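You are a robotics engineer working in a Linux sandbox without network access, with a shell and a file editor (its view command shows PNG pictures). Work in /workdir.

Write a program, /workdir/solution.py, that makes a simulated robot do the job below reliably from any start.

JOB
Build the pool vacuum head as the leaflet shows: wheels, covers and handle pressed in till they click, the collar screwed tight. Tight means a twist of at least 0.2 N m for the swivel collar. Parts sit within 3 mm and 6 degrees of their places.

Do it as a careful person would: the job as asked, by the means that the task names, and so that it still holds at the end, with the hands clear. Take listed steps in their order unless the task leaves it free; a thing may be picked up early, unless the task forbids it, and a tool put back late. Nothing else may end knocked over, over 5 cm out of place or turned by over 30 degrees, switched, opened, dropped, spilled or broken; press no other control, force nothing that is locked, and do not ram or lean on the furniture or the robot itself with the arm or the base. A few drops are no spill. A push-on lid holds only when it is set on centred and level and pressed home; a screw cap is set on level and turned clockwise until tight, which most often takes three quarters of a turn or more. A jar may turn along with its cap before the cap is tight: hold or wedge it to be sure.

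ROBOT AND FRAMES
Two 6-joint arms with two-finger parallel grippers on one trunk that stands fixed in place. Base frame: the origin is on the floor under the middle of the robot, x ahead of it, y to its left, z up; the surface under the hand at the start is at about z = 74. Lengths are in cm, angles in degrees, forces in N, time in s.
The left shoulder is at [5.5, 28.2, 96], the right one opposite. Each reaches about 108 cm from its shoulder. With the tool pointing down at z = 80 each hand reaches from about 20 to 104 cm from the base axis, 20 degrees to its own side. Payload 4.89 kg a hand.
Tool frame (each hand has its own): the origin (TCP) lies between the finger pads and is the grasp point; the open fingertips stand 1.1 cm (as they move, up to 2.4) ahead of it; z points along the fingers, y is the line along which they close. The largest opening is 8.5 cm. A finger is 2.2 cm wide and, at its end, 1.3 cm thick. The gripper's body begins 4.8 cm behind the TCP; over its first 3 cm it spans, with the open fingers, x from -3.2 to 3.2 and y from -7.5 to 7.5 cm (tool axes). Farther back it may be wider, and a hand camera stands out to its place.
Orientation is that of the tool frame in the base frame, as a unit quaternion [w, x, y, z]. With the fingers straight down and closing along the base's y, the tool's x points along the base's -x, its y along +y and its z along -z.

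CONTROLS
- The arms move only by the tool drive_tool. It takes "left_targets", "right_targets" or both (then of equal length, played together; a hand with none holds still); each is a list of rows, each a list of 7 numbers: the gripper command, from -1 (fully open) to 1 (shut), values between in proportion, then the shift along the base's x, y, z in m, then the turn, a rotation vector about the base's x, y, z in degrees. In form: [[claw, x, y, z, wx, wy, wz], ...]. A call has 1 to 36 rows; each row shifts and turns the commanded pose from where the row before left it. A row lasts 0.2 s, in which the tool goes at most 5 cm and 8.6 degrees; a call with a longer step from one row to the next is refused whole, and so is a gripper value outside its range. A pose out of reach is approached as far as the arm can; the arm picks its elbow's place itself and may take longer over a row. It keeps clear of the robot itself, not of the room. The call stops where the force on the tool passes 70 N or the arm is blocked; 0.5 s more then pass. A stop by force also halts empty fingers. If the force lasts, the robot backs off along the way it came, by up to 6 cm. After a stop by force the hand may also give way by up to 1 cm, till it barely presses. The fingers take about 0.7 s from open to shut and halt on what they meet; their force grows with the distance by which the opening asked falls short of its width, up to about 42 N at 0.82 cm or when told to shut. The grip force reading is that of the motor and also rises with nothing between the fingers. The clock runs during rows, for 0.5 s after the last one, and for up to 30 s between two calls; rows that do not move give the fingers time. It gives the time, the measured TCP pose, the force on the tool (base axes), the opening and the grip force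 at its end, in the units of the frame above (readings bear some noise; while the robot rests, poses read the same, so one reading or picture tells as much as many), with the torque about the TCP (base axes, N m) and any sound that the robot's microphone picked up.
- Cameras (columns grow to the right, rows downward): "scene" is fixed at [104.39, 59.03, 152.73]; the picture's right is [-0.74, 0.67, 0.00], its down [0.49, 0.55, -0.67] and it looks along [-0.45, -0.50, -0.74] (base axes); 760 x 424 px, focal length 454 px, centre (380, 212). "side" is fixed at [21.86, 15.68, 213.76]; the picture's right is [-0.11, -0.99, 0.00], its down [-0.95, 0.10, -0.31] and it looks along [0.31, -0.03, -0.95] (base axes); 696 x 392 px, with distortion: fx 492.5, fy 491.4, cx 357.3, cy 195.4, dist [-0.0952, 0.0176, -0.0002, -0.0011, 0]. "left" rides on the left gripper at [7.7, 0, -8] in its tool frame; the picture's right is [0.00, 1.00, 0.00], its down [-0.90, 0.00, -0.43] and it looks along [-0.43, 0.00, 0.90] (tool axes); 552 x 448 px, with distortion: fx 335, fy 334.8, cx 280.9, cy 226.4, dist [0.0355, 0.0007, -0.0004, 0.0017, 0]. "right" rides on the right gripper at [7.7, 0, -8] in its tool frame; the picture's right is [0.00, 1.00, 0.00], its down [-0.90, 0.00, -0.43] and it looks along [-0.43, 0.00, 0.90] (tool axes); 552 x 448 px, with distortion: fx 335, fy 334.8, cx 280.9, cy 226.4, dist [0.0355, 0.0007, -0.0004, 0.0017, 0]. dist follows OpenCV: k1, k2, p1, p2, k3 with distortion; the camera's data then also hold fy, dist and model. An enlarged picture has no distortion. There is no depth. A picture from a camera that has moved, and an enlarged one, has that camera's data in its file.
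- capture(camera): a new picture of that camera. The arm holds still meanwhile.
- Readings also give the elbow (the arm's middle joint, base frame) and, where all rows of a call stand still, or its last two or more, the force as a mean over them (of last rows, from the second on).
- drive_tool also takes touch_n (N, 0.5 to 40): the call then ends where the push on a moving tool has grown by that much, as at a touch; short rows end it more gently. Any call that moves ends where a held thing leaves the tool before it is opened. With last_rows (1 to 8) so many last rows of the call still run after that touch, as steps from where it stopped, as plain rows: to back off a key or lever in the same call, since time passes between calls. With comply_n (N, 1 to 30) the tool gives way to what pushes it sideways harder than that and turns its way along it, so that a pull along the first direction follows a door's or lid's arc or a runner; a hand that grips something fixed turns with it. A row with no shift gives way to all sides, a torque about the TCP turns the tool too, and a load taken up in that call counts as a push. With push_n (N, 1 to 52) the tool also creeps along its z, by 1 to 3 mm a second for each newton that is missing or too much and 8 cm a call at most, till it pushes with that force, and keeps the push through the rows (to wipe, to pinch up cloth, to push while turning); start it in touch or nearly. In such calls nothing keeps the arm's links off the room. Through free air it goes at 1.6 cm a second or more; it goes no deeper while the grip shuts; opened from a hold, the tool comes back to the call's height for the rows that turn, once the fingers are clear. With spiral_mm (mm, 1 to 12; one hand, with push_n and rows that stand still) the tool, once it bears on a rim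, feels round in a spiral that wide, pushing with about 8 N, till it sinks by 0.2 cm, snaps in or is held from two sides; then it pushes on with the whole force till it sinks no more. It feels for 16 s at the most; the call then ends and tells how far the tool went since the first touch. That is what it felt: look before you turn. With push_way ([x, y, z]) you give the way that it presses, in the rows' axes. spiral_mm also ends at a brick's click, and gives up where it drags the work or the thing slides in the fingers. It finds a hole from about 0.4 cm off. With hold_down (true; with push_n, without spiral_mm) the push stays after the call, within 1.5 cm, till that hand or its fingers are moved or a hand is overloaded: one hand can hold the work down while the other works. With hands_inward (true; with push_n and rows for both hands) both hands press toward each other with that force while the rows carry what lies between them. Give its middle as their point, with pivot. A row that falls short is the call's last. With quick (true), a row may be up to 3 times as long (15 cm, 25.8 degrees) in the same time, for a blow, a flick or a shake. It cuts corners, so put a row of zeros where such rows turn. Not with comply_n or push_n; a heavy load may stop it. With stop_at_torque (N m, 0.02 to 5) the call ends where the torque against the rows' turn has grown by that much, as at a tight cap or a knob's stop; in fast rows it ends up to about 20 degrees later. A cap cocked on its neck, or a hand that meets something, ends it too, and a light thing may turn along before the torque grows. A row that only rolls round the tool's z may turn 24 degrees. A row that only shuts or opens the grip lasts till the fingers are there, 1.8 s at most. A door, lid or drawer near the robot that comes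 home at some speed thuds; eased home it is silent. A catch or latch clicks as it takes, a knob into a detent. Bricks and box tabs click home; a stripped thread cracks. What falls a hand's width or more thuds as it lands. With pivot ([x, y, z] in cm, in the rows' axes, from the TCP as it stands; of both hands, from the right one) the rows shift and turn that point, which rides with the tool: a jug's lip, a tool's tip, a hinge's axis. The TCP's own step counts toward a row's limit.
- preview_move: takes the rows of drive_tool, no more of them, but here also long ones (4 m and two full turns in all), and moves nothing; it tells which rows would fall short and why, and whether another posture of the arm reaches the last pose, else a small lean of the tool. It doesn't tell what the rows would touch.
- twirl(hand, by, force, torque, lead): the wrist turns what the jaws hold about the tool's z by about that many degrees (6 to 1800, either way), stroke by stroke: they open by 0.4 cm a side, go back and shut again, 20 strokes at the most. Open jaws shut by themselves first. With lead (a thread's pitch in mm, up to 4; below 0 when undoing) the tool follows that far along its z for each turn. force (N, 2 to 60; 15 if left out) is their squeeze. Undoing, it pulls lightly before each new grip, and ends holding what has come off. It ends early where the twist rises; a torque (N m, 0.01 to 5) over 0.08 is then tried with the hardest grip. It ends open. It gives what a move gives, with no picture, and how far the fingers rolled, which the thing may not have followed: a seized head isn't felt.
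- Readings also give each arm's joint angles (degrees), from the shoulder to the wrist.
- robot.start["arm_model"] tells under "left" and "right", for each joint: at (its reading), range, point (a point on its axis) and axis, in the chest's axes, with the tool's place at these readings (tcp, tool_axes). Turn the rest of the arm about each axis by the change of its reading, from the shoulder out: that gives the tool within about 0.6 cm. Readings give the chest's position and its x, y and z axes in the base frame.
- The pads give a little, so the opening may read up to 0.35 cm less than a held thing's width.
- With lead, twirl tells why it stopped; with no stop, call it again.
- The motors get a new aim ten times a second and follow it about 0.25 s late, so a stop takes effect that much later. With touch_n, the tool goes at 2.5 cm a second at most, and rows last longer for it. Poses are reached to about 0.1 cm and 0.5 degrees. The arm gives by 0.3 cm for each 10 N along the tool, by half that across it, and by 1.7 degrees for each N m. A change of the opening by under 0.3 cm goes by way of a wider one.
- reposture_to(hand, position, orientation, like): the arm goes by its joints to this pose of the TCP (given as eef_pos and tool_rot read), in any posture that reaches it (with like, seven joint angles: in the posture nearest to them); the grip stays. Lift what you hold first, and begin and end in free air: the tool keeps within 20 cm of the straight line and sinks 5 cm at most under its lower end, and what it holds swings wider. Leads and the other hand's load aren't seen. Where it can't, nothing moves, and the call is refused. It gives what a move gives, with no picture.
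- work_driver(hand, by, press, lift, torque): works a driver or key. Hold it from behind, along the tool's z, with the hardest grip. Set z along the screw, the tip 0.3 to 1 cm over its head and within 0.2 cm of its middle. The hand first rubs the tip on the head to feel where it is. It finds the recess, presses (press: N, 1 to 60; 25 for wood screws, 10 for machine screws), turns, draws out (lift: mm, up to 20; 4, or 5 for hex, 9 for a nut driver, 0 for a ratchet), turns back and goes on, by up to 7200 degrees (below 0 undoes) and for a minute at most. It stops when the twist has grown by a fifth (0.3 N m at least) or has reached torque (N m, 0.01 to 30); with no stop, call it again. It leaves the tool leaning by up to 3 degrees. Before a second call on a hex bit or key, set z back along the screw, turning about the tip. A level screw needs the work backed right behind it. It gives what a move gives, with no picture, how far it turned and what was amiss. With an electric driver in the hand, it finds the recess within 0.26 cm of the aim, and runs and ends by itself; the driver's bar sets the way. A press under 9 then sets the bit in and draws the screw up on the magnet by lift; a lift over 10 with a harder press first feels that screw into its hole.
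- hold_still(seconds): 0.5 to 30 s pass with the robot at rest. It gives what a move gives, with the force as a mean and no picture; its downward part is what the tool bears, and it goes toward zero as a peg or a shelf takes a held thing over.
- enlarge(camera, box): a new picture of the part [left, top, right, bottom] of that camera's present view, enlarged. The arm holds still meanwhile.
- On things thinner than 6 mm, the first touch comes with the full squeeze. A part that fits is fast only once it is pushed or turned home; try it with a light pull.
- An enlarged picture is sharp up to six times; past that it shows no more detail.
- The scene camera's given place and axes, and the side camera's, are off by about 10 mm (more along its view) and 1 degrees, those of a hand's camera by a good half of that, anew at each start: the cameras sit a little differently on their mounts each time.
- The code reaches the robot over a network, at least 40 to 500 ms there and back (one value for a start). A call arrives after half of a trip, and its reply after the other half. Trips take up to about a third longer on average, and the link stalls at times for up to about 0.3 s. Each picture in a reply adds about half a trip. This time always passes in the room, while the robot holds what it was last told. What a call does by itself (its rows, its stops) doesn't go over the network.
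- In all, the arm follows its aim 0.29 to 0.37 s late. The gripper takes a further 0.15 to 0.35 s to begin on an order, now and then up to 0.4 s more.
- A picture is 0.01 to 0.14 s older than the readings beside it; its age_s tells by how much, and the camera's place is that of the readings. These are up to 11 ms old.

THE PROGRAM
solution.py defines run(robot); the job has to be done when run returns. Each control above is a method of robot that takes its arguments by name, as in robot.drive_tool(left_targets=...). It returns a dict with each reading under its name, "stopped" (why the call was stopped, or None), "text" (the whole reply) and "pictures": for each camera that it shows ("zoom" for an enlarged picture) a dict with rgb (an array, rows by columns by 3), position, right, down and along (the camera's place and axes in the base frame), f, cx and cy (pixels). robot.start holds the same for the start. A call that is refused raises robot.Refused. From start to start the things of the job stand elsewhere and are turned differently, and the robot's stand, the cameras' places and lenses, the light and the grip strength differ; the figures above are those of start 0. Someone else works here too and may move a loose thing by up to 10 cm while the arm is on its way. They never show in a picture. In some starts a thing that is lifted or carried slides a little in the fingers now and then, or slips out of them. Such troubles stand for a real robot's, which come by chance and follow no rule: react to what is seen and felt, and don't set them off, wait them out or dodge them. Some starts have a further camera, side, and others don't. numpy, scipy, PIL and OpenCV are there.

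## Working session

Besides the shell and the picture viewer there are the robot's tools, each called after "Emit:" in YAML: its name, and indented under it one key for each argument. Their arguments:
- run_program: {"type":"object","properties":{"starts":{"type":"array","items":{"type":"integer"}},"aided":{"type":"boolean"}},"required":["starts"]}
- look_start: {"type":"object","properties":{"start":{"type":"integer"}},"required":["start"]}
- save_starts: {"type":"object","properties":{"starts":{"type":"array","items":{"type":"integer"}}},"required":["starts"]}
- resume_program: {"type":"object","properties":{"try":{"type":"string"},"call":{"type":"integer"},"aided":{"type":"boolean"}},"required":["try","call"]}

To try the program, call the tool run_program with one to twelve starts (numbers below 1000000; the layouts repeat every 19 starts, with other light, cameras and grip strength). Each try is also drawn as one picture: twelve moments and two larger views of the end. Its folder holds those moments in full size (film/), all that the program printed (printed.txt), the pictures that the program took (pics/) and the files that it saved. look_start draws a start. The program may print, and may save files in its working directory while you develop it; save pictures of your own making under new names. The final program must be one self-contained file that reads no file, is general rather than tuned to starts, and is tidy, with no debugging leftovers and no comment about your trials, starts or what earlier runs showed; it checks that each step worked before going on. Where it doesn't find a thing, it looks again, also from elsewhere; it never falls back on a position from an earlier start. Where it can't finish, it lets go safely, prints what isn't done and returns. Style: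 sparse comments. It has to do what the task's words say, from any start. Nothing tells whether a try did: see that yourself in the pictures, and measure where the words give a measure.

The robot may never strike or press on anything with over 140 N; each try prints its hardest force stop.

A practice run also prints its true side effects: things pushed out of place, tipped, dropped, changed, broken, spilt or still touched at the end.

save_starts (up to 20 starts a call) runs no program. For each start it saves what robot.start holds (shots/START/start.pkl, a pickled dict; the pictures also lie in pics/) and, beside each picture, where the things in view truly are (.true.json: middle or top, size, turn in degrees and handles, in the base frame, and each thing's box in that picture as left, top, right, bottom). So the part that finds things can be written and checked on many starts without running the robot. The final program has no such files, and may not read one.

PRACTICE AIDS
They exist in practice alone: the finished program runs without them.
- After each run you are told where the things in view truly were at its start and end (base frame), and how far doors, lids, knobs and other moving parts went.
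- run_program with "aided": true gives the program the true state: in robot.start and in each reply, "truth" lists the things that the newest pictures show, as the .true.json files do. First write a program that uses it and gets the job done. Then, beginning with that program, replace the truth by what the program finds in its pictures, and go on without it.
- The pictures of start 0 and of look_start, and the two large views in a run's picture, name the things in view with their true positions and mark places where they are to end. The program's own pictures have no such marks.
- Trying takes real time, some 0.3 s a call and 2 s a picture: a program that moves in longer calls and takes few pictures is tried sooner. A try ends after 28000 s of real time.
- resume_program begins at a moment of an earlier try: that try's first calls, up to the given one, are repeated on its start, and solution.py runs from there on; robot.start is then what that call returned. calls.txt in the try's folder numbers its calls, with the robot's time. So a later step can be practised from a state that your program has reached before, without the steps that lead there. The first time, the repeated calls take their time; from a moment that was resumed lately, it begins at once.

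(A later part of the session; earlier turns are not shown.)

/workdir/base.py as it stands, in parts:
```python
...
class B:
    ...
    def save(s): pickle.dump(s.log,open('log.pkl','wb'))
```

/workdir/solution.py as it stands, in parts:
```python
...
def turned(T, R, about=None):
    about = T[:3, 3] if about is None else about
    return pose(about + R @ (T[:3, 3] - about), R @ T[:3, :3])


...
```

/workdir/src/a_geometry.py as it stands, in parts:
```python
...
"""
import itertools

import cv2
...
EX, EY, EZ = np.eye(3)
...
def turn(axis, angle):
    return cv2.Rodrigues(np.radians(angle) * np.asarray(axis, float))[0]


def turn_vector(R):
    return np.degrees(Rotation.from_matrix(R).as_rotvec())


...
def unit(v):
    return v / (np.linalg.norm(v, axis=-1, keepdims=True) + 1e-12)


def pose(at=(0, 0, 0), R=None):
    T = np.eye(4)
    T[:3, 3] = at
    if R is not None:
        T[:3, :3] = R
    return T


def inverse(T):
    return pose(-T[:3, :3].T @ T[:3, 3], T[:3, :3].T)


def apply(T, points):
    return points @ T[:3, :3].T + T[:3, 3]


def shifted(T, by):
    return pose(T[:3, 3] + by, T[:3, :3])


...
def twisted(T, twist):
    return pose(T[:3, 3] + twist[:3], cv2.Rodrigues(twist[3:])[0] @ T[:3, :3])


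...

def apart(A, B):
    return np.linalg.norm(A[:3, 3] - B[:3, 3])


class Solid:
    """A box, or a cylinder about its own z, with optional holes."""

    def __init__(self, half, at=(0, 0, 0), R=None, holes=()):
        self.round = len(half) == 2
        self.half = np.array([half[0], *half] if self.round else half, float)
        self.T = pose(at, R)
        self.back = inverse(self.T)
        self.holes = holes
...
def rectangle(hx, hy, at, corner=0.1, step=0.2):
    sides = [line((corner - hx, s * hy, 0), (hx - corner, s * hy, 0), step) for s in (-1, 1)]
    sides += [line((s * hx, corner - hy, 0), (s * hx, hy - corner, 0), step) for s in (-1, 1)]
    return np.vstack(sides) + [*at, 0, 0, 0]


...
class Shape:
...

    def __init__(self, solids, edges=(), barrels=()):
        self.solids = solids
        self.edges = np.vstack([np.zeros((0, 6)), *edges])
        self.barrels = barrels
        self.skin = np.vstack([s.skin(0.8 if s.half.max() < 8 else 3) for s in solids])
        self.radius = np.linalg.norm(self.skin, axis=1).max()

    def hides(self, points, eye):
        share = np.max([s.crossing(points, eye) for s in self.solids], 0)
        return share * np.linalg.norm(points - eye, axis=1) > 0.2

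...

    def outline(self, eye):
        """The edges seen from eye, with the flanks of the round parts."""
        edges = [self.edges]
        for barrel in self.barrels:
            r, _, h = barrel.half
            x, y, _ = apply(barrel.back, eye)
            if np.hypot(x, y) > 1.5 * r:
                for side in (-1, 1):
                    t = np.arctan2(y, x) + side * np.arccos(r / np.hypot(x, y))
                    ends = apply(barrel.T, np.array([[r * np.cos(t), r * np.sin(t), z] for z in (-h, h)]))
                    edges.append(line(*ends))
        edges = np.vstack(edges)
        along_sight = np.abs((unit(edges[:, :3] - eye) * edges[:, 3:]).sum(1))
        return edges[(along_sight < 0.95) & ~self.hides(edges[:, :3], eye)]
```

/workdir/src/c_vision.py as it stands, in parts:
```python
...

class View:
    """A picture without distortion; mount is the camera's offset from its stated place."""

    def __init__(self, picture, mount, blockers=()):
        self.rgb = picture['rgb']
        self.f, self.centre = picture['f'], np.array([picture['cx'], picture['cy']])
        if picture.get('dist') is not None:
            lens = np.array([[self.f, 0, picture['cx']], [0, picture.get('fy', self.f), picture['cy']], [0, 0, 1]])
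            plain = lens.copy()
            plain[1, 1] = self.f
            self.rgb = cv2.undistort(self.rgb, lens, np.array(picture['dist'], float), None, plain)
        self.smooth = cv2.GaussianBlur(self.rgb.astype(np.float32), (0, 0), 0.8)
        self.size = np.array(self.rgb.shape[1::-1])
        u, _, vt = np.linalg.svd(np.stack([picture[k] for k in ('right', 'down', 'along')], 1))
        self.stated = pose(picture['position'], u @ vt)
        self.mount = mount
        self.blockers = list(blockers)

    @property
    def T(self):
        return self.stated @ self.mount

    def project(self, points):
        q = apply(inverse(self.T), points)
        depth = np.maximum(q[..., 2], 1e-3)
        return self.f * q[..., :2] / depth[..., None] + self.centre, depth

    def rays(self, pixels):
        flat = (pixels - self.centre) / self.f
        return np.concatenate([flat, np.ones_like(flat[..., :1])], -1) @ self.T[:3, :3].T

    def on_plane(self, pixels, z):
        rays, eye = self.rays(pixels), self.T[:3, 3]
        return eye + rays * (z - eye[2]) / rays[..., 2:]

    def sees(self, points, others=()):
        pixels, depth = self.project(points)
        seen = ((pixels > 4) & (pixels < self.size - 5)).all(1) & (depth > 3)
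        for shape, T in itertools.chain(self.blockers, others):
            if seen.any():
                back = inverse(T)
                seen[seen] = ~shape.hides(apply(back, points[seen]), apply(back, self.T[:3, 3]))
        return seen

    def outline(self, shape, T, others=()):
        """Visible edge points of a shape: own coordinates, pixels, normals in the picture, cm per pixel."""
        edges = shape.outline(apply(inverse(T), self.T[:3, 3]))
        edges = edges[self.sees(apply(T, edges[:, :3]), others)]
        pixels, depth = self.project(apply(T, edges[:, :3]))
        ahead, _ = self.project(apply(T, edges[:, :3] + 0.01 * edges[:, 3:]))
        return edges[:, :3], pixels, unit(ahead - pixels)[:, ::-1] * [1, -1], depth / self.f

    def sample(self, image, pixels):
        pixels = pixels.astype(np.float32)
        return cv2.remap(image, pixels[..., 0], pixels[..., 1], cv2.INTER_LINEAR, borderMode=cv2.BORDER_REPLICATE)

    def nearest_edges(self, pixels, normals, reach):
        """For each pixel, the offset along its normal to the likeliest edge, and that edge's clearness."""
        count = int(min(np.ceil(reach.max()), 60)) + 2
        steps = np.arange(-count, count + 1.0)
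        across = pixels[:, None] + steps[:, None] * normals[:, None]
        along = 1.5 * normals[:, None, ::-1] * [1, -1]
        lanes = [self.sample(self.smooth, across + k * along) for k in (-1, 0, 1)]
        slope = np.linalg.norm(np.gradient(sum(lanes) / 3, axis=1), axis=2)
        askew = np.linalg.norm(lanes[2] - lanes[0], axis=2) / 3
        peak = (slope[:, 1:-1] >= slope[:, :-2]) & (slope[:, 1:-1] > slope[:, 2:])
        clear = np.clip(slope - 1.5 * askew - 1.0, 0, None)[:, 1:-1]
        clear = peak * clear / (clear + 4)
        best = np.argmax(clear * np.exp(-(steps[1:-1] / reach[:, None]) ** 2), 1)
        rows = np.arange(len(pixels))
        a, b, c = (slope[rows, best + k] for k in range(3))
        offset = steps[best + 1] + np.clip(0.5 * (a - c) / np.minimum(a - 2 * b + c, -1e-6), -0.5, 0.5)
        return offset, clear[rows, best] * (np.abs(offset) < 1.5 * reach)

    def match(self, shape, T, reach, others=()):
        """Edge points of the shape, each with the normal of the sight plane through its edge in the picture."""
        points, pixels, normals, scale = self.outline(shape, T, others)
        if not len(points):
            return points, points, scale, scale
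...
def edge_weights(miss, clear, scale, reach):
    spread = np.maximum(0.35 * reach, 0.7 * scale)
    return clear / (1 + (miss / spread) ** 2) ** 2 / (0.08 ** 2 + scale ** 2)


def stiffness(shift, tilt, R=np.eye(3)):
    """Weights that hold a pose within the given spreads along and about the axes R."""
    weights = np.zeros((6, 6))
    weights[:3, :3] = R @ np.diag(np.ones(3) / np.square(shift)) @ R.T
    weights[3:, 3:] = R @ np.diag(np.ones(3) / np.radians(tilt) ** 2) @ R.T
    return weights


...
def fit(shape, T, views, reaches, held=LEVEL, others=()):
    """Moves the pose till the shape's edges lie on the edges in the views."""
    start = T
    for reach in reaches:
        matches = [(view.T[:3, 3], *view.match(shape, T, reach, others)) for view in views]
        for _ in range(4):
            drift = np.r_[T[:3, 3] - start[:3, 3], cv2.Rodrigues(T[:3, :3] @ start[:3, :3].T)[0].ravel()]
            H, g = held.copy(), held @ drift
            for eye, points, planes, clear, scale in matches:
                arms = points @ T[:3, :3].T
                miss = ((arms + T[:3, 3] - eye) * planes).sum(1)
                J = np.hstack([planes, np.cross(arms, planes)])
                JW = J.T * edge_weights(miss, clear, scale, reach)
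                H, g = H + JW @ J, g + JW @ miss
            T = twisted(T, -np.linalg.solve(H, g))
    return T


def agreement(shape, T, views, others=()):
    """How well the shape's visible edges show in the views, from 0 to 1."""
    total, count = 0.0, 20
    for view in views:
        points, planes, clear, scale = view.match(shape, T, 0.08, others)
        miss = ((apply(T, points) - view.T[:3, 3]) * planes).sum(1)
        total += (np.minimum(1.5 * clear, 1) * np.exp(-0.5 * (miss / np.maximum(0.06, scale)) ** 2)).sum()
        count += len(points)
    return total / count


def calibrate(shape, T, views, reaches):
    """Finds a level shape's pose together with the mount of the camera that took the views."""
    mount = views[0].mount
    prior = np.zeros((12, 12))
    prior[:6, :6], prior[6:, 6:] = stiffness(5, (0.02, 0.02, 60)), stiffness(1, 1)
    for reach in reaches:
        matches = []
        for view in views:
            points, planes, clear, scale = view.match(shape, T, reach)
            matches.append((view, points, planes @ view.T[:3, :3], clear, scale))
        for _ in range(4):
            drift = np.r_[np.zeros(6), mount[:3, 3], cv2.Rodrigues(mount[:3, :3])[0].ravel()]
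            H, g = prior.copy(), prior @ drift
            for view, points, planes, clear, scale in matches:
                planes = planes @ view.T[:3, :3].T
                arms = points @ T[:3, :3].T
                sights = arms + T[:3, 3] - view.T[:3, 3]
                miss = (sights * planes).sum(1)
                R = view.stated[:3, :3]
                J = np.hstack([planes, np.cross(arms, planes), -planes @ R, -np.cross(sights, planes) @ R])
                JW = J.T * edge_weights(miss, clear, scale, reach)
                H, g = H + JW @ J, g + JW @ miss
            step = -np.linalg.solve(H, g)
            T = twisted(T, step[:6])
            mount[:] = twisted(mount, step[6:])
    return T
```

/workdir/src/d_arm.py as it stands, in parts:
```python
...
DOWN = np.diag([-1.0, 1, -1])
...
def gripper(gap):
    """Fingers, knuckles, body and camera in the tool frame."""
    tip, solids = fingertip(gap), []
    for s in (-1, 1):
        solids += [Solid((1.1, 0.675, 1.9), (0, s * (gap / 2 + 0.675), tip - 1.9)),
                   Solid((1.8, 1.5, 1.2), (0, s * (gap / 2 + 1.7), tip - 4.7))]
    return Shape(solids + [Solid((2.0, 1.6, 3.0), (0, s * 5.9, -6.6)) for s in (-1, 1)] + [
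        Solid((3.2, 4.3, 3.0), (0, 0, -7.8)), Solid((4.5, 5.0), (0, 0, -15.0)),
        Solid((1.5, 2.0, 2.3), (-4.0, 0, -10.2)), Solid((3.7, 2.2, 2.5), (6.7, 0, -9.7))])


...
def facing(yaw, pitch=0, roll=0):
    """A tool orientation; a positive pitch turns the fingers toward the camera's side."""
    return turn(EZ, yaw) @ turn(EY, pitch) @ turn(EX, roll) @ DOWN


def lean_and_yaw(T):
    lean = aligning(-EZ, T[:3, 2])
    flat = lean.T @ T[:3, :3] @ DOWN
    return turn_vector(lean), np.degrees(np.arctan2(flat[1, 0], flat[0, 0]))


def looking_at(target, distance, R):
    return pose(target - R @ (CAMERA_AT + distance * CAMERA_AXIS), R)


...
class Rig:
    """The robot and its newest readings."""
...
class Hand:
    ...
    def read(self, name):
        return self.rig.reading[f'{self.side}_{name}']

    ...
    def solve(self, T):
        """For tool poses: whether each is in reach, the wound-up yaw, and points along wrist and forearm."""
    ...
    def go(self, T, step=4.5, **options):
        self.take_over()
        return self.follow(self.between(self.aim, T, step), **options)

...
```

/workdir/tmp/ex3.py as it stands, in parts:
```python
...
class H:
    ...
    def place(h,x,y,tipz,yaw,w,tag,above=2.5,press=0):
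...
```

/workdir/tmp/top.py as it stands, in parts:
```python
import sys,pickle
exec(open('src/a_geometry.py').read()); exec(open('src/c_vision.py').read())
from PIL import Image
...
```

```bash
cd /workdir; python3 - <<'EOF'
import re
s=open('src/c_vision.py').read()
a=s.index('class View:'); b=s.index('    def outline(self')
s=s[:a]+'''class View:
    """A picture without distortion; mount is the camera's offset from its stated place."""

    def __init__(self, picture, mount, blockers=()):
        rgb = picture['rgb']
        self.f, self.centre = picture['f'], np.array([picture['cx'], picture['cy']])
        if picture.get('dist') is not None:
            lens = np.array([[self.f, 0, picture['cx']], [0, picture.get('fy', self.f), picture['cy']], [0, 0, 1]])
            plain = lens.copy()
            plain[1, 1] = self.f
            maps = cv2.initUndistortRectifyMap(lens, np.array(picture['dist'], float), None, plain,
                                               rgb.shape[1::-1], cv2.CV_32FC1)
            rgb = cv2.remap(rgb, *maps, cv2.INTER_LINEAR, borderMode=cv2.BORDER_REPLICATE)
        self.smooth = cv2.GaussianBlur(rgb.astype(np.float32), (0, 0), 0.8)
        self.size = np.array(rgb.shape[1::-1])
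        u, _, vt = np.linalg.svd(np.stack([picture[k] for k in ('right', 'down', 'along')], 1))
        self.stated = pose(picture['position'], u @ vt)
        self.mount = mount
        self.blockers = list(blockers)
        self.update()

    def update(self):
        self.T = self.stated @ self.mount
        self.back, self.eye = inverse(self.T), self.T[:3, 3]
        self.blocked = self.silhouette(self.blockers)
        self.blocked[:6], self.blocked[-6:], self.blocked[:, :6], self.blocked[:, -6:] = 1, 1, 1, 1

    def silhouette(self, things):
        mask = np.zeros(self.size[::-1], np.uint8)
        for shape, T in things:
            for skin in shape.skins:
                pixels, depth = self.project(apply(T, skin))
                if (depth > 2).any():
                    cv2.fillConvexPoly(mask, cv2.convexHull(pixels[depth > 2].round().astype(np.int32)), 1)
        return mask

    @functools.cached_property
    def colours(self):
        light = np.log(self.smooth + 8)
        green = light[..., 1] - (light[..., 0] + light[..., 2]) / 2
        blue = light[..., 2] - light[..., 0]
        table = (green > 0.08) & (np.abs(blue) < 0.3)
        table_green = np.median(green[table]) if table.any() else 0.14
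        table_light = np.median(light[table]) if table.any() else 4.8
        grey = (green < 0.55 * table_green) & (np.abs(blue) < 0.3)
        return {'blue': blue > 0.35, 'wood': blue < -0.33, 'grey': grey, 'table': ~grey & (np.abs(blue) < 0.3),
                'white': grey & (light[..., 1] > table_light + 0.1)}

    def project(self, points):
        q = apply(self.back, points)
        depth = np.maximum(q[..., 2], 1e-3)
        return self.f * q[..., :2] / depth[..., None] + self.centre, depth

    def rays(self, pixels):
        flat = (pixels - self.centre) / self.f
        return np.concatenate([flat, np.ones_like(flat[..., :1])], -1) @ self.T[:3, :3].T

    def cells(self, points):
        """Row and column of each point; those outside the picture fall on its blocked border."""
        pixels = np.clip(self.project(points)[0] + 0.5, 0, self.size - 1).astype(int)
        return pixels[..., 1], pixels[..., 0]

    def sees(self, points, others=()):
        seen = self.blocked[self.cells(points)] == 0
        for shape, T in others:
            if seen.any():
                back = inverse(T)
                seen[seen] = ~shape.hides(apply(back, points[seen]), apply(back, self.eye))
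        return seen

'''+s[b:]
s=s.replace('apply(inverse(T), self.T[:3, 3])','apply(inverse(T), self.eye)').replace('view.T[:3, 3]','view.eye')
a=s.index('def calibrate(')
s=s[:a]+'''def calibrate(shape, poses, views):
    """From a level shape's pose as each view shows it: its true pose, and the camera's mount."""
    mount, T = views[0].mount, pose(poses[0][:3, 3], turn(EZ, yaw_of(poses[0])))
    prior = np.zeros((12, 12))
    prior[:6, :6], prior[6:, 6:] = stiffness(5, (0.02, 0.02, 60)), stiffness(1, 1)
    for reach in (None, 0.2, 0.12, 0.08):
        matches = []
        for view, seen_at in zip(views, poses):
            points, planes, clear, scale = view.match(shape, T if reach else seen_at, reach or 0.1)
            matches.append((view, points, planes @ view.T[:3, :3], clear, scale))
        for _ in range(4):
            drift = np.r_[np.zeros(6), mount[:3, 3], cv2.Rodrigues(mount[:3, :3])[0].ravel()]
            H, g = prior.copy(), prior @ drift
            for view, points, planes, clear, scale in matches:
                camera, R = view.stated @ mount, view.stated[:3, :3]
                planes = planes @ camera[:3, :3].T
                arms = points @ T[:3, :3].T
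                sights = arms + T[:3, 3] - camera[:3, 3]
                miss = (sights * planes).sum(1)
                J = np.hstack([planes, np.cross(arms, planes), -planes @ R, -np.cross(sights, planes) @ R])
                JW = J.T * edge_weights(miss, clear, scale, reach or 10)
                H, g = H + JW @ J, g + JW @ miss
            step = -np.linalg.solve(H, g)
            T = twisted(T, step[:6])
            mount[:] = twisted(mount, step[6:])
        for view in views:
            view.update()
    return T


def ground_plan(views, colour, centre, reach, step, z):
    """On a level grid round centre: how many views show the colour at each cell, and how many see the cell."""
    offsets = step * np.arange(-reach, reach + 1)
    grid = np.stack(np.meshgrid(centre[0] + offsets, centre[1] + offsets, [z], indexing='ij'), -1)[:, :, 0]
    shown, seen = np.zeros((2, *grid.shape[:2]), np.float32)
    for view in views:
        cells = view.cells(grid)
        visible = view.blocked[cells] == 0
        seen += visible
        shown += visible & view.colours[colour][cells]
    return shown, seen, grid


def sweep(views, marks, centre, span, yaws, step=1.0):
    """The level pose near centre whose marks (colour, weight, points) best show their colours, with its score."""
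    reach = int(span / step)
    rim = int(max(np.linalg.norm(points[:, :2], axis=1).max() for _, _, points in marks) / step) + 1
    scores = np.zeros((len(yaws), 2 * reach + 1, 2 * reach + 1), np.float32)
    for colour, weight, points in marks:
        for z in np.unique(points[:, 2]):
            shown, seen, _ = ground_plan(views, colour, centre, reach + rim, step, centre[2] + z)
            plan = weight / len(points) * shown / (seen + 0.3)
            for score, yaw in zip(scores, yaws):
                for i, j, _ in np.rint(points[points[:, 2] == z] @ turn(EZ, yaw).T / step).astype(int) + rim:
                    score += plan[i:i + 2 * reach + 1, j:j + 2 * reach + 1]
    k, i, j = np.unravel_index(scores.argmax(), scores.shape)
    return pose(centre + step * np.array([i - reach, j - reach, 0]), turn(EZ, yaws[k])), scores.max()


def slab_marks(colour, hx, hy, z):
    inside = np.vstack([rectangle(hx - d, hy - d, (0, 0, z), step=1.5) for d in (0.6, 2)])
    around = np.vstack([rectangle(hx + d, hy + d, (0, 0, z), step=1.5) for d in (1, 2)])
    return [(colour, 1, inside[:, :3]), (colour, -1, around[:, :3])]
'''
open('src/c_vision.py','w').write(s)
s=open('src/a_geometry.py').read()
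s=s.replace('import itertools\n','import functools\nimport itertools\n')
s=s.replace('''def apart(A, B):''','''def yaw_of(T):
    return np.degrees(np.arctan2(T[1, 0], T[0, 0]))


def apart(A, B):''')
s=s.replace('''        self.skin = np.vstack([s.skin(0.8 if s.half.max() < 8 else 3) for s in solids])
''','''        self.skins = [solid.skin(step) for solid in solids]
        self.skin = np.vstack(self.skins)
''').replace('def __init__(self, solids, edges=(), barrels=()):','def __init__(self, solids, edges=(), barrels=(), step=0.8):')
open('src/a_geometry.py','w').write(s)
s=open('src/d_arm.py').read()
s=s.replace("Solid((3.7, 2.2, 2.5), (6.7, 0, -9.7))])","Solid((3.7, 2.2, 2.5), (6.7, 0, -9.7))], step=3)")
s=s.replace('''    flat = lean.T @ T[:3, :3] @ DOWN
    return turn_vector(lean), np.degrees(np.arctan2(flat[1, 0], flat[0, 0]))''','''    return turn_vector(lean), yaw_of(lean.T @ T[:3, :3] @ DOWN)''')
open('src/d_arm.py','w').write(s)
EOF
cat > tmp/lib.py <<'EOF'
import pickle,json,time,glob,sys,os
from PIL import Image
for _f in sorted(glob.glob('/workdir/src/[a-y]_*.py')): exec(compile(open(_f).read(),_f,'exec'))
def truth(s,cam='scene'):
    return json.load(open(f'/workdir/shots/{s%19}/pics/000_{cam}.true.json'))['things']
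class Rb:
    Refused=RuntimeError
def start(s): return pickle.load(open(f'/workdir/shots/{s}/start.pkl','rb'))
def drawn(v,things,k=1,mask=False):
    im=cv2.resize(np.clip(v.smooth,0,255).astype('u1'),None,fx=k,fy=k,interpolation=cv2.INTER_CUBIC)
    if mask:
        m=cv2.resize(v.blocked,None,fx=k,fy=k)>0; im[m]=(im[m]*0.6+[100,100,0]).astype('u1')
    for sh,T in things:
        _,px,_,_=v.outline(sh,T)
        for p in px: cv2.circle(im,tuple(int(x) for x in ((p+.5)*k-.5)*16),10,(255,0,0),-1,cv2.LINE_AA,4)
    return im
def sheet(ims,name,n=3):
    h=max(i.shape[0] for i in ims); w=max(i.shape[1] for i in ims); out=np.zeros((h*-(-len(ims)//n),w*n,3),'u1')
    for k,i in enumerate(ims): out[k//n*h:k//n*h+i.shape[0],k%n*w:k%n*w+i.shape[1]]=i
    Image.fromarray(out).save(name)
EOF
cat > tmp/t_pl.py <<'EOF'
exec(open('tmp/lib.py').read())
ims=[]
for s in range(19):
    rb=Rb(); rb.start=start(s); rig=Rig(rb); H=[Hand(rig,x) for x in('left','right')]
    t=time.time()
    vs=[h.view(rb.start['pictures'][h.side]) for h in H]+[View(rb.start['pictures']['scene'],np.eye(4))]
    T,sc=sweep(vs,slab_marks('blue',16.5,7.6,0),np.array([65,0,75.4]),50,range(0,180,5))
    tr=[x for x in truth(s) if 'plate' in x['name']][0]
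    out=f"{s} {(T[:2,3]-tr['centre'][:2]).round(1)} {(yaw_of(T)-tr['yaw']+90)%180-90:.0f} {sc:.2f} {time.time()-t:.2f}s"
    for v in vs[:2]:
        t=time.time()
        T2,sc=sweep([v],slab_marks('blue',16.5,7.6,0),T[:3,3],6,yaw_of(T)+np.arange(-8,9,2),.5)
        r=[fit(PLATE,T2@pose(R=turn(EZ,a)),[v],(1,.7,.4,.25,.15,.1),stiffness(2,(1,1,10))) for a in(0,180)]
        ag=[agreement(PLATE,x,[v]) for x in r]; b=r[np.argmax(ag)]
        out+=f" | {sc:.2f} {np.round(ag,2)} {(b[:3,3]-[*tr['centre'][:2],75.4]).round(1)} {(yaw_of(b)-tr['yaw']+180)%360-180:.1f} {time.time()-t:.2f}s"
        if s in(0,5,8): ims.append(drawn(v,[(PLATE,b)],mask=True))
    print(out)
sheet(ims,'tmp/a.png')
EOF
python3 tmp/t_pl.py
```

```text
0 [ 0.  -1.2] 1 0.69 0.29s | 0.54 [0.57 0.8 ] [ 1.  -0.  -0.9] -0.7 0.42s | 0.52 [0.54 0.77] [ 0.4  0.5 -0.3] 0.1 0.38s
1 [0.3 0.2] 0 0.68 0.27s | 0.41 [0.61 0.77] [ 0.3 -0.8  0.5] 0.1 0.40s | 0.50 [0.47 0.68] [ 0.4 -0.2 -1. ] 0.3 0.42s
2 [-1.9  0.1] 2 0.61 0.24s | 0.38 [0.33 0.42] [-1.5  0.4  0.6] 1.7 0.43s | 0.60 [0.33 0.4 ] [-0.1 -0.6  0. ] -0.7 0.39s
3 [ 0.3 -1.2] -2 0.75 0.23s | 0.61 [0.53 0.65] [-0.2 -0.3  0.8] -0.6 0.34s | 0.35 [0.45 0.57] [ 0.1 -0.5 -1.1] -0.8 0.53s
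4 [ 1.4 -1.1] -1 0.73 0.30s | 0.53 [0.47 0.57] [ 0.4 -0.1  0.5] -0.1 0.37s | 0.31 [0.26 0.33] [ 0.5 -0.1  0.1] 0.0 0.34s
5 [-0.3 -1.2] 0 0.78 0.23s | 0.40 [0.42 0.42] [-0.8  0.2  1.6] 0.0 0.38s | 0.59 [0.53 0.73] [-0.5  0.2  0. ] 0.0 0.39s
6 [1.3 0.7] 1 0.62 0.27s | 0.18 [0.66 0.66] [-0.4 -0.9  0.4] 179.2 0.36s | 0.25 [0.33 0.51] [-1.4 -1.   1.2] -1.0 0.35s
7 [-0.6  1.2] 2 0.72 0.26s | 0.65 [0.61 0.47] [-0.3  0.5 -1.1] -0.6 0.41s | 0.50 [0.7  0.48] [-0.1 -0.1  0.2] -0.8 0.40s
8 [-0.8 -0.2] -1 0.76 0.24s | 0.55 [0.39 0.53] [-0.2  0.6 -0.1] -0.5 0.34s | 0.56 [0.41 0.67] [ 0.3 -0.4 -1.3] 0.3 0.37s
9 [-0.4 -0.9] 0 0.70 0.26s | 0.60 [0.43 0.58] [-0.7 -0.2 -0.2] -0.7 0.51s | 0.15 [0.3  0.37] [ 0.7  0.7 -0.9] 1.0 0.46s
10 [0.3 0.3] -1 0.64 0.29s | 0.12 [0.21 0.27] [-1.3  2.   1.9] -2.3 0.36s | 0.66 [0.43 0.54] [-0.   0.4 -0.2] -0.1 0.39s
11 [-0.6 -0.9] -2 0.59 0.26s | 0.40 [0.48 0.72] [-0.2  0.1 -0.5] 0.4 0.35s | 0.32 [0.51 0.51] [-0.5 -0.4  0.5] 1.2 0.34s
12 [ 1. -1.] 0 0.70 0.25s | 0.52 [0.5  0.69] [ 0.2 -0.1  0.8] -0.1 0.41s | 0.48 [0.47 0.52] [-0.3 -0.1  1.3] -0.3 0.42s
13 [ 0.8 -0.4] 1 0.66 0.26s | 0.36 [0.66 0.71] [-0.7 -0.7  0.1] -0.6 0.37s | 0.35 [0.43 0.36] [0.  0.6 0.3] 180.0 0.34s
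14 [-0.7 -1.1] 3 0.70 0.26s | 0.38 [0.32 0.51] [-0.1  0.3  0.1] -1.4 0.39s | 0.55 [0.54 0.74] [ 0.2  0.2 -0.5] 0.1 0.66s
15 [ 0. -2.] 0 0.74 0.26s | 0.37 [0.58 0.71] [ 0.3  0.2 -1.1] -0.0 0.38s | 0.26 [0.36 0.53] [-0.4 -0.3  1.5] 0.1 0.38s
16 [-0.2 -0.4] -1 0.78 0.24s | 0.51 [0.49 0.57] [-0.3  0.6  0.5] -0.3 0.53s | 0.50 [0.51 0.69] [-0.4 -0.7 -0.5] 0.4 0.49s
17 [0.4 0.4] -2 0.74 0.52s | 0.44 [0.46 0.72] [ 0.  -0.1  0.6] 0.4 0.51s | 0.56 [0.46 0.68] [0.4 0.1 0.2] 0.0 0.40s
18 [-1.3  0.3] -3 0.62 0.23s | 0.53 [0.57 0.41] [-0.8  0.9  0.8] -0.5 0.39s | 0.52 [0.75 0.47] [ 0.4 -0.5 -0.9] -0.1 0.40s
```

View /workdir/tmp/a.png

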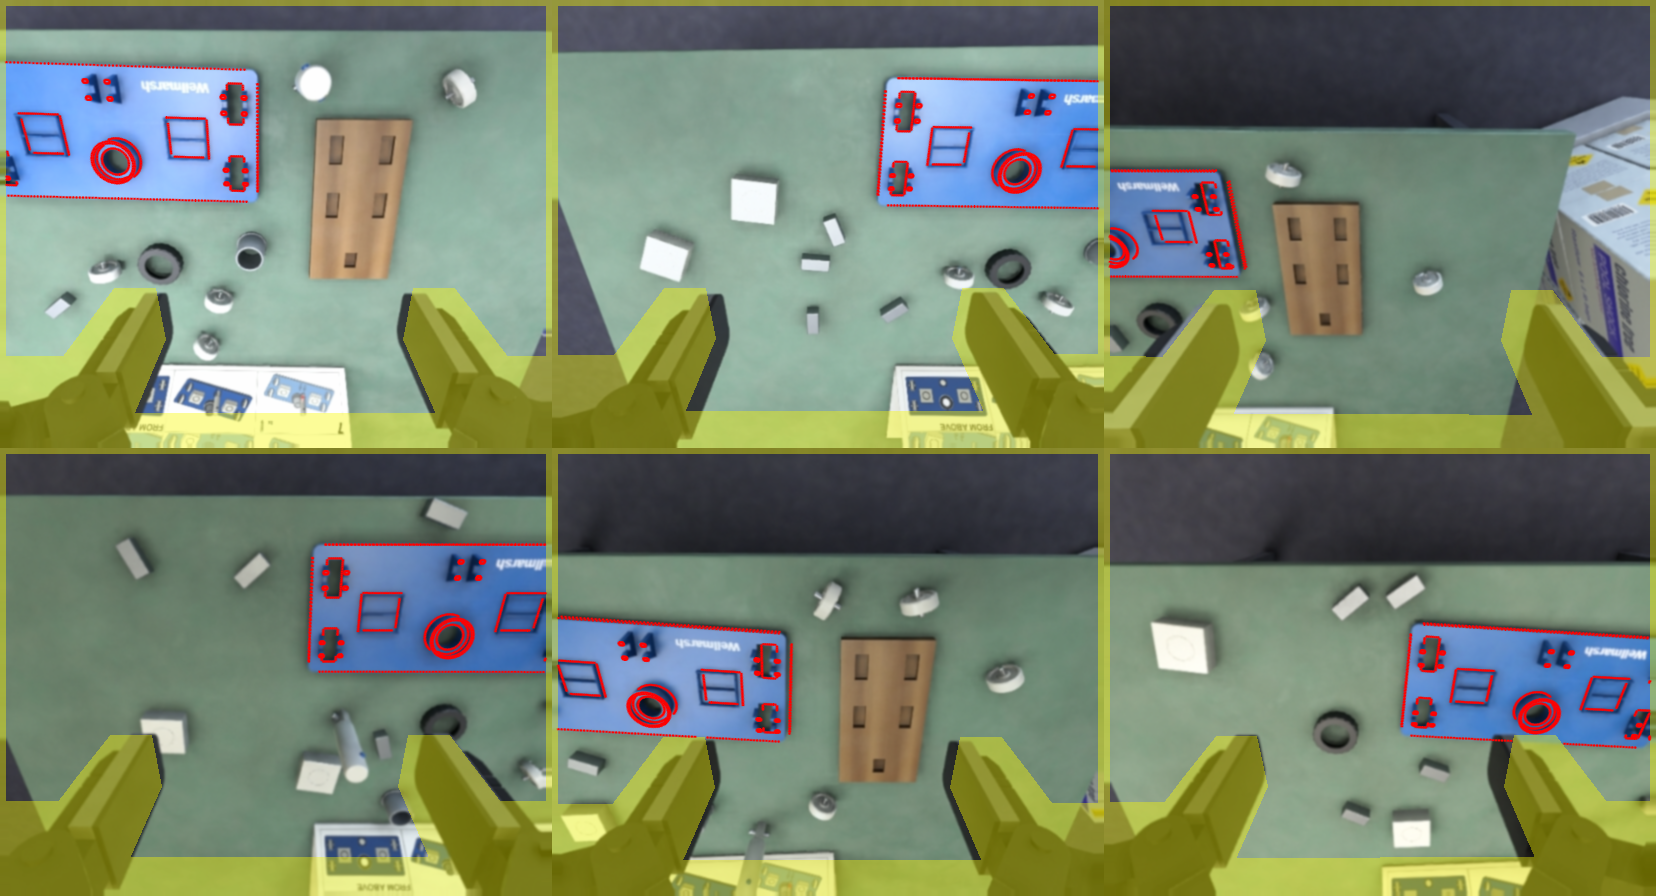

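```bash
cd /workdir; python3 - <<'EOF'
s=open('src/c_vision.py').read()
s=s.replace('''    def project(self, points):''','''    @functools.cached_property
    def edge_distances(self):
        """For each of eight directions of the normal, each pixel's distance to such an edge."""
        dx, dy = (cv2.Sobel(self.smooth, cv2.CV_32F, k, 1 - k) for k in (1, 0))
        edges = cv2.Canny(dx.astype(np.int16), dy.astype(np.int16), 20, 36, L2gradient=True) > 0
        twice = np.arctan2(2 * (dx * dy).sum(2), (dx * dx - dy * dy).sum(2))
        chosen = [edges & (np.cos(twice - k * np.pi / 4) > 0.75) for k in range(8)]
        distances = [cv2.distanceTransform(np.uint8(~mask), cv2.DIST_L2, 3) for mask in chosen]
        return np.uint8(np.minimum(distances, 255).round())

    def project(self, points):''',1)
s=s.replace('''def agreement(''','''def search(shape, poses, shifts, views, others=(), slack=0.4):
    """Tries each pose at each shift against the edges in the views; the best first, as (score, pose)."""
    found = []
    for T in poses:
        total, count = np.zeros(len(shifts)), 10
        for view in views:
            outline = view.outline(shape, T, others)
            points, _, normals, scale = (rows[::len(rows) // int(15 * shape.radius + 20) + 1] for rows in outline)
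            way = np.rint(np.arctan2(normals[:, 1], normals[:, 0]) * 8 / np.pi).astype(int) % 8
            rows, columns = view.cells(apply(T, points) + shifts[:, None])
            miss = view.edge_distances[way, rows, columns] * scale
            total += np.maximum(1 - (miss / np.hypot(slack, 1.5 * scale)) ** 2, 0).sum(1)
            count += len(points)
        found.append((total.max() / count, shifted(T, shifts[total.argmax()])))
    return sorted(found, key=lambda item: -item[0])


def agreement(''',1)
open('src/c_vision.py','w').write(s)
s=open('src/a_geometry.py').read()
s=s.replace('''class Solid:''','''def lattice(spans, step):
    axes = [step * np.arange(-round(span / step), round(span / step) + 1) for span in spans]
    return np.stack(np.meshgrid(*axes, indexing='ij'), -1).reshape(-1, 3)


class Solid:''',1)
open('src/a_geometry.py','w').write(s)
s=open('tmp/t_pl.py').read()
s=s.replace("""        r=[fit(PLATE,T2@pose(R=turn(EZ,a)),[v],(1,.7,.4,.25,.15,.1),stiffness(2,(1,1,10))) for a in(0,180)]
""","""        ax=v.stated[:3,:3]; sh=lattice((1.2,1.2,0),.3); d=unit(v.eye-T2[:3,3]); sh=np.vstack([sh+d*k for k in np.arange(-2.4,2.5,.8)])
        r=[search(PLATE,[T2@pose(R=turn(EZ,a+b)) for b in(-3,-1.5,0,1.5,3)],sh,[v])[0] for a in(0,180)]
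        out+=str(np.round([x[0] for x in r],2))
        r=[fit(PLATE,x[1],[v],(.3,.2,.15,.1),stiffness(2,(1,1,10))) for x in r]
""")
open('tmp/t_pl.py','w').write(s)
EOF
python3 tmp/t_pl.py
```

```text
0 [ 0.  -1.2] 1 0.69 0.29s[0.61 0.86] | 0.54 [0.57 0.8 ] [ 1.  -0.  -0.9] -0.7 0.82s[0.6  0.85] | 0.52 [0.54 0.77] [ 0.4  0.5 -0.4] 0.1 0.79s
1 [0.3 0.2] 0 0.68 0.25s[0.71 0.84] | 0.41 [0.61 0.77] [ 0.3 -0.8  0.5] 0.1 0.80s[0.61 0.83] | 0.50 [0.48 0.68] [ 0.4 -0.2 -1. ] 0.3 0.80s
2 [-1.9  0.1] 2 0.61 0.23s[0.59 0.72] | 0.38 [0.48 0.6 ] [-0.2 -0.7 -0.9] 0.1 0.78s[0.54 0.69] | 0.60 [0.45 0.55] [ 0.5 -0.4 -0.4] -0.1 0.88s
3 [ 0.3 -1.2] -2 0.75 0.24s[0.65 0.8 ] | 0.61 [0.53 0.65] [-0.2 -0.3  0.8] -0.6 0.90s[0.58 0.75] | 0.35 [0.45 0.57] [ 0.1 -0.5 -1.1] -0.8 0.77s
4 [ 1.4 -1.1] -1 0.73 0.30s[0.63 0.73] | 0.53 [0.46 0.57] [ 0.4 -0.1  0.5] -0.1 0.82s[0.48 0.74] | 0.31 [0.34 0.51] [-0.6  0.2  1.3] 0.3 0.81s
5 [-0.3 -1.2] 0 0.78 0.24s[0.62 0.7 ] | 0.40 [0.61 0.67] [-1.1 -0.4  2.1] -0.6 0.78s[0.6  0.83] | 0.59 [0.53 0.73] [-0.5  0.2  0. ] 0.0 0.86s
6 [1.3 0.7] 1 0.62 0.25s[0.8 0.8] | 0.18 [0.66 0.66] [-0.4 -0.9  0.4] -0.8 0.70s[0.59 0.78] | 0.25 [0.39 0.63] [-0.3  0.1 -0. ] 0.2 0.80s
7 [-0.6  1.2] 2 0.72 0.24s[0.73 0.56] | 0.65 [0.61 0.47] [-0.3  0.5 -1.1] -0.6 0.77s[0.82 0.56] | 0.50 [0.7  0.48] [-0.1 -0.1  0.2] -0.8 0.80s
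8 [-0.8 -0.2] -1 0.76 0.25s[0.61 0.86] | 0.55 [0.51 0.71] [ 0.3 -0.1 -1.1] -0.2 0.79s[0.61 0.8 ] | 0.56 [0.47 0.67] [ 0.3 -0.4 -1.3] 0.3 0.73s
9 [-0.4 -0.9] 0 0.70 0.25s[0.56 0.73] | 0.60 [0.43 0.58] [-0.7 -0.2 -0.2] -0.7 0.82s[0.5  0.58] | 0.15 [0.36 0.36] [0.2 0.6 1.1] 179.9 0.63s
10 [0.3 0.3] -1 0.64 0.19s[0.33 0.5 ] | 0.12 [0.23 0.3 ] [-0.8  1.7  1.8] -1.5 0.79s[0.55 0.7 ] | 0.66 [0.39 0.54] [-0.   0.4 -0.2] -0.1 0.83s
11 [-0.6 -0.9] -2 0.59 0.24s[0.59 0.85] | 0.40 [0.48 0.72] [-0.2  0.1 -0.5] 0.4 0.77s[0.82 0.77] | 0.32 [0.7  0.69] [-0.5  0.1  0.4] -179.0 0.69s
12 [ 1. -1.] 0 0.70 0.25s[0.61 0.86] | 0.52 [0.5  0.69] [ 0.2 -0.1  0.8] -0.1 0.78s[0.6  0.83] | 0.48 [0.47 0.63] [0.1 0.4 0.6] -0.3 0.74s
13 [ 0.8 -0.4] 1 0.66 0.23s[0.81 0.86] | 0.36 [0.66 0.71] [-0.7 -0.7  0.1] -0.6 0.75s[0.64 0.85] | 0.35 [0.56 0.77] [-0.2  0.4  1. ] 0.0 0.70s
14 [-0.7 -1.1] 3 0.70 0.22s[0.54 0.79] | 0.38 [0.43 0.67] [ 0.4 -0.5 -0.7] -0.3 0.70s[0.63 0.86] | 0.55 [0.54 0.74] [ 0.2  0.2 -0.5] 0.1 0.65s
15 [ 0. -2.] 0 0.74 0.16s[0.69 0.85] | 0.37 [0.58 0.71] [ 0.3  0.2 -1.1] -0.0 0.71s[0.66 0.83] | 0.26 [0.57 0.72] [-0.3  0.5  0.2] -0.1 0.69s
16 [-0.2 -0.4] -1 0.78 0.21s[0.57 0.79] | 0.51 [0.49 0.71] [ 0.   0.  -0.2] 0.4 0.74s[0.59 0.86] | 0.50 [0.47 0.69] [-0.4 -0.7 -0.5] 0.3 0.75s
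17 [0.4 0.4] -2 0.74 0.23s[0.55 0.84] | 0.44 [0.46 0.72] [ 0.  -0.1  0.6] 0.4 0.83s[0.58 0.88] | 0.56 [0.46 0.68] [0.4 0.1 0.2] 0.0 0.82s
18 [-1.3  0.3] -3 0.62 0.24s[0.78 0.57] | 0.53 [0.69 0.51] [-0.2  0.1 -0.1] -0.5 0.83s[0.86 0.6 ] | 0.52 [0.75 0.53] [ 0.4 -0.5 -0.9] -0.1 0.73s
```

```bash
cd /workdir; cat >> src/d_arm.py <<'EOF'

    def within_reach(self, T):
        """The pose, drawn toward the arm's base as far as need be."""
        for _ in range(60):
            if self.solve(shifted(T, unit(T[:3, 3] - self.base)))[0]:
                break
            T = shifted(T, unit((self.base - T[:3, 3]) * [1, 1, 0]))
        return T

    def bearing(self, point):
        x, y, _ = point - self.base
        return np.degrees(np.arctan2(y, x))
EOF
cat > tmp/dev.py <<'EOF'


import pickle as _pickle, time as _time, traceback as _traceback
_run = run
class _Logged:
    def __init__(s, robot):
        s._r = robot; s.start = robot.start; s.Refused = robot.Refused; s.log = [('start', {}, robot.start)]
    def __getattr__(s, name):
        f = getattr(s._r, name)
        def g(**k):
            try: r = f(**k)
            except s.Refused as e:
                s.log.append((name, k, {'refused': str(e)})); raise
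            s.log.append((name, k, r)); return r
        return g
def run(robot):
    w = _Logged(robot); t0 = _time.process_time(); w0 = _time.time()
    globals()['_LOG'] = w.log
    try: _run(w)
    except Exception: print(_traceback.format_exc())
    finally:
        _pickle.dump(w.log, open('log.pkl', 'wb'))
        print('calls', len(w.log), 'cpu %.0f' % (_time.process_time() - t0), 'wall %.0f' % (_time.time() - w0), _time.strftime('%H:%M:%S', _time.gmtime(w0)))
EOF
cat > tmp/ex4.py <<'EOF'

def plate_in(view, near):
    T, _ = sweep([view], slab_marks('blue', 16.5, 7.6, 0), near[:3, 3], 8, yaw_of(near) + np.arange(-8, 9, 2), 0.5)
    shifts = np.vstack([lattice((1.2, 1.2, 0), 0.3) + k * unit(view.eye - T[:3, 3]) for k in np.arange(-3.2, 3.3, 0.8)])
    _, T = search(PLATE, [turned(T, turn(EZ, a + b)) for a in (0, 180) for b in (-1.5, 0, 1.5)], shifts, [view])[0]
    return fit(PLATE, T, [view], (0.3, 0.2, 0.12), stiffness(2, (1, 1, 10)))

def run(robot):
    rig = Rig(robot); hands = [Hand(rig, s) for s in ('left', 'right')]
    views = [h.view(robot.start['pictures'][h.side]) for h in hands] + [View(robot.start['pictures']['scene'], np.eye(4))]
    plate, score = sweep(views, slab_marks('blue', 16.5, 7.6, 0), np.array([65, 0, 75.4]), 50, range(0, 180, 5))
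    def park(h): h.go(pose((40, h.sign * 54, 105), facing(0)))
    park(hands[1])
    for h in hands:
        views, poses = [], []
        for yaw, pitch in ((-80, 0), (0, 25), (0, -20), (80, 0)):
            T = h.within_reach(looking_at(plate[:3, 3], 30, facing(h.bearing(plate[:3, 3]) + h.sign * yaw, pitch)))
            stopped = h.go(T)
            if stopped: print(stopped)
            views.append(h.view()); poses.append(plate_in(views[-1], plate))
        plate = calibrate(PLATE, poses, views)
        print(h.side, plate[:3, 3].round(3), round(yaw_of(plate), 2), h.mount[:3, 3].round(2), turn_vector(h.mount[:3, :3]).round(2), [round(float(agreement(PLATE, plate, [v])), 2) for v in views])
        h.go(h.within_reach(pose((*h.T[:2, 3], 105), facing(0))))
        for dx, dy in ((-10, 14), (14, 14), (14, 38), (-10, 38)):
            at = plate[:3, 3] + [dx, h.sign * dy, 0]
            stopped = h.go(h.within_reach(pose((at[0], np.clip(at[1], -54, 54), 105), facing(0))))
            if stopped: print(stopped)
            h.view()
        park(h)
EOF
cat src/[a-d]_*.py tmp/ex4.py tmp/dev.py > solution.py; python3 -c "import solution"
```

```text
(no output)
```

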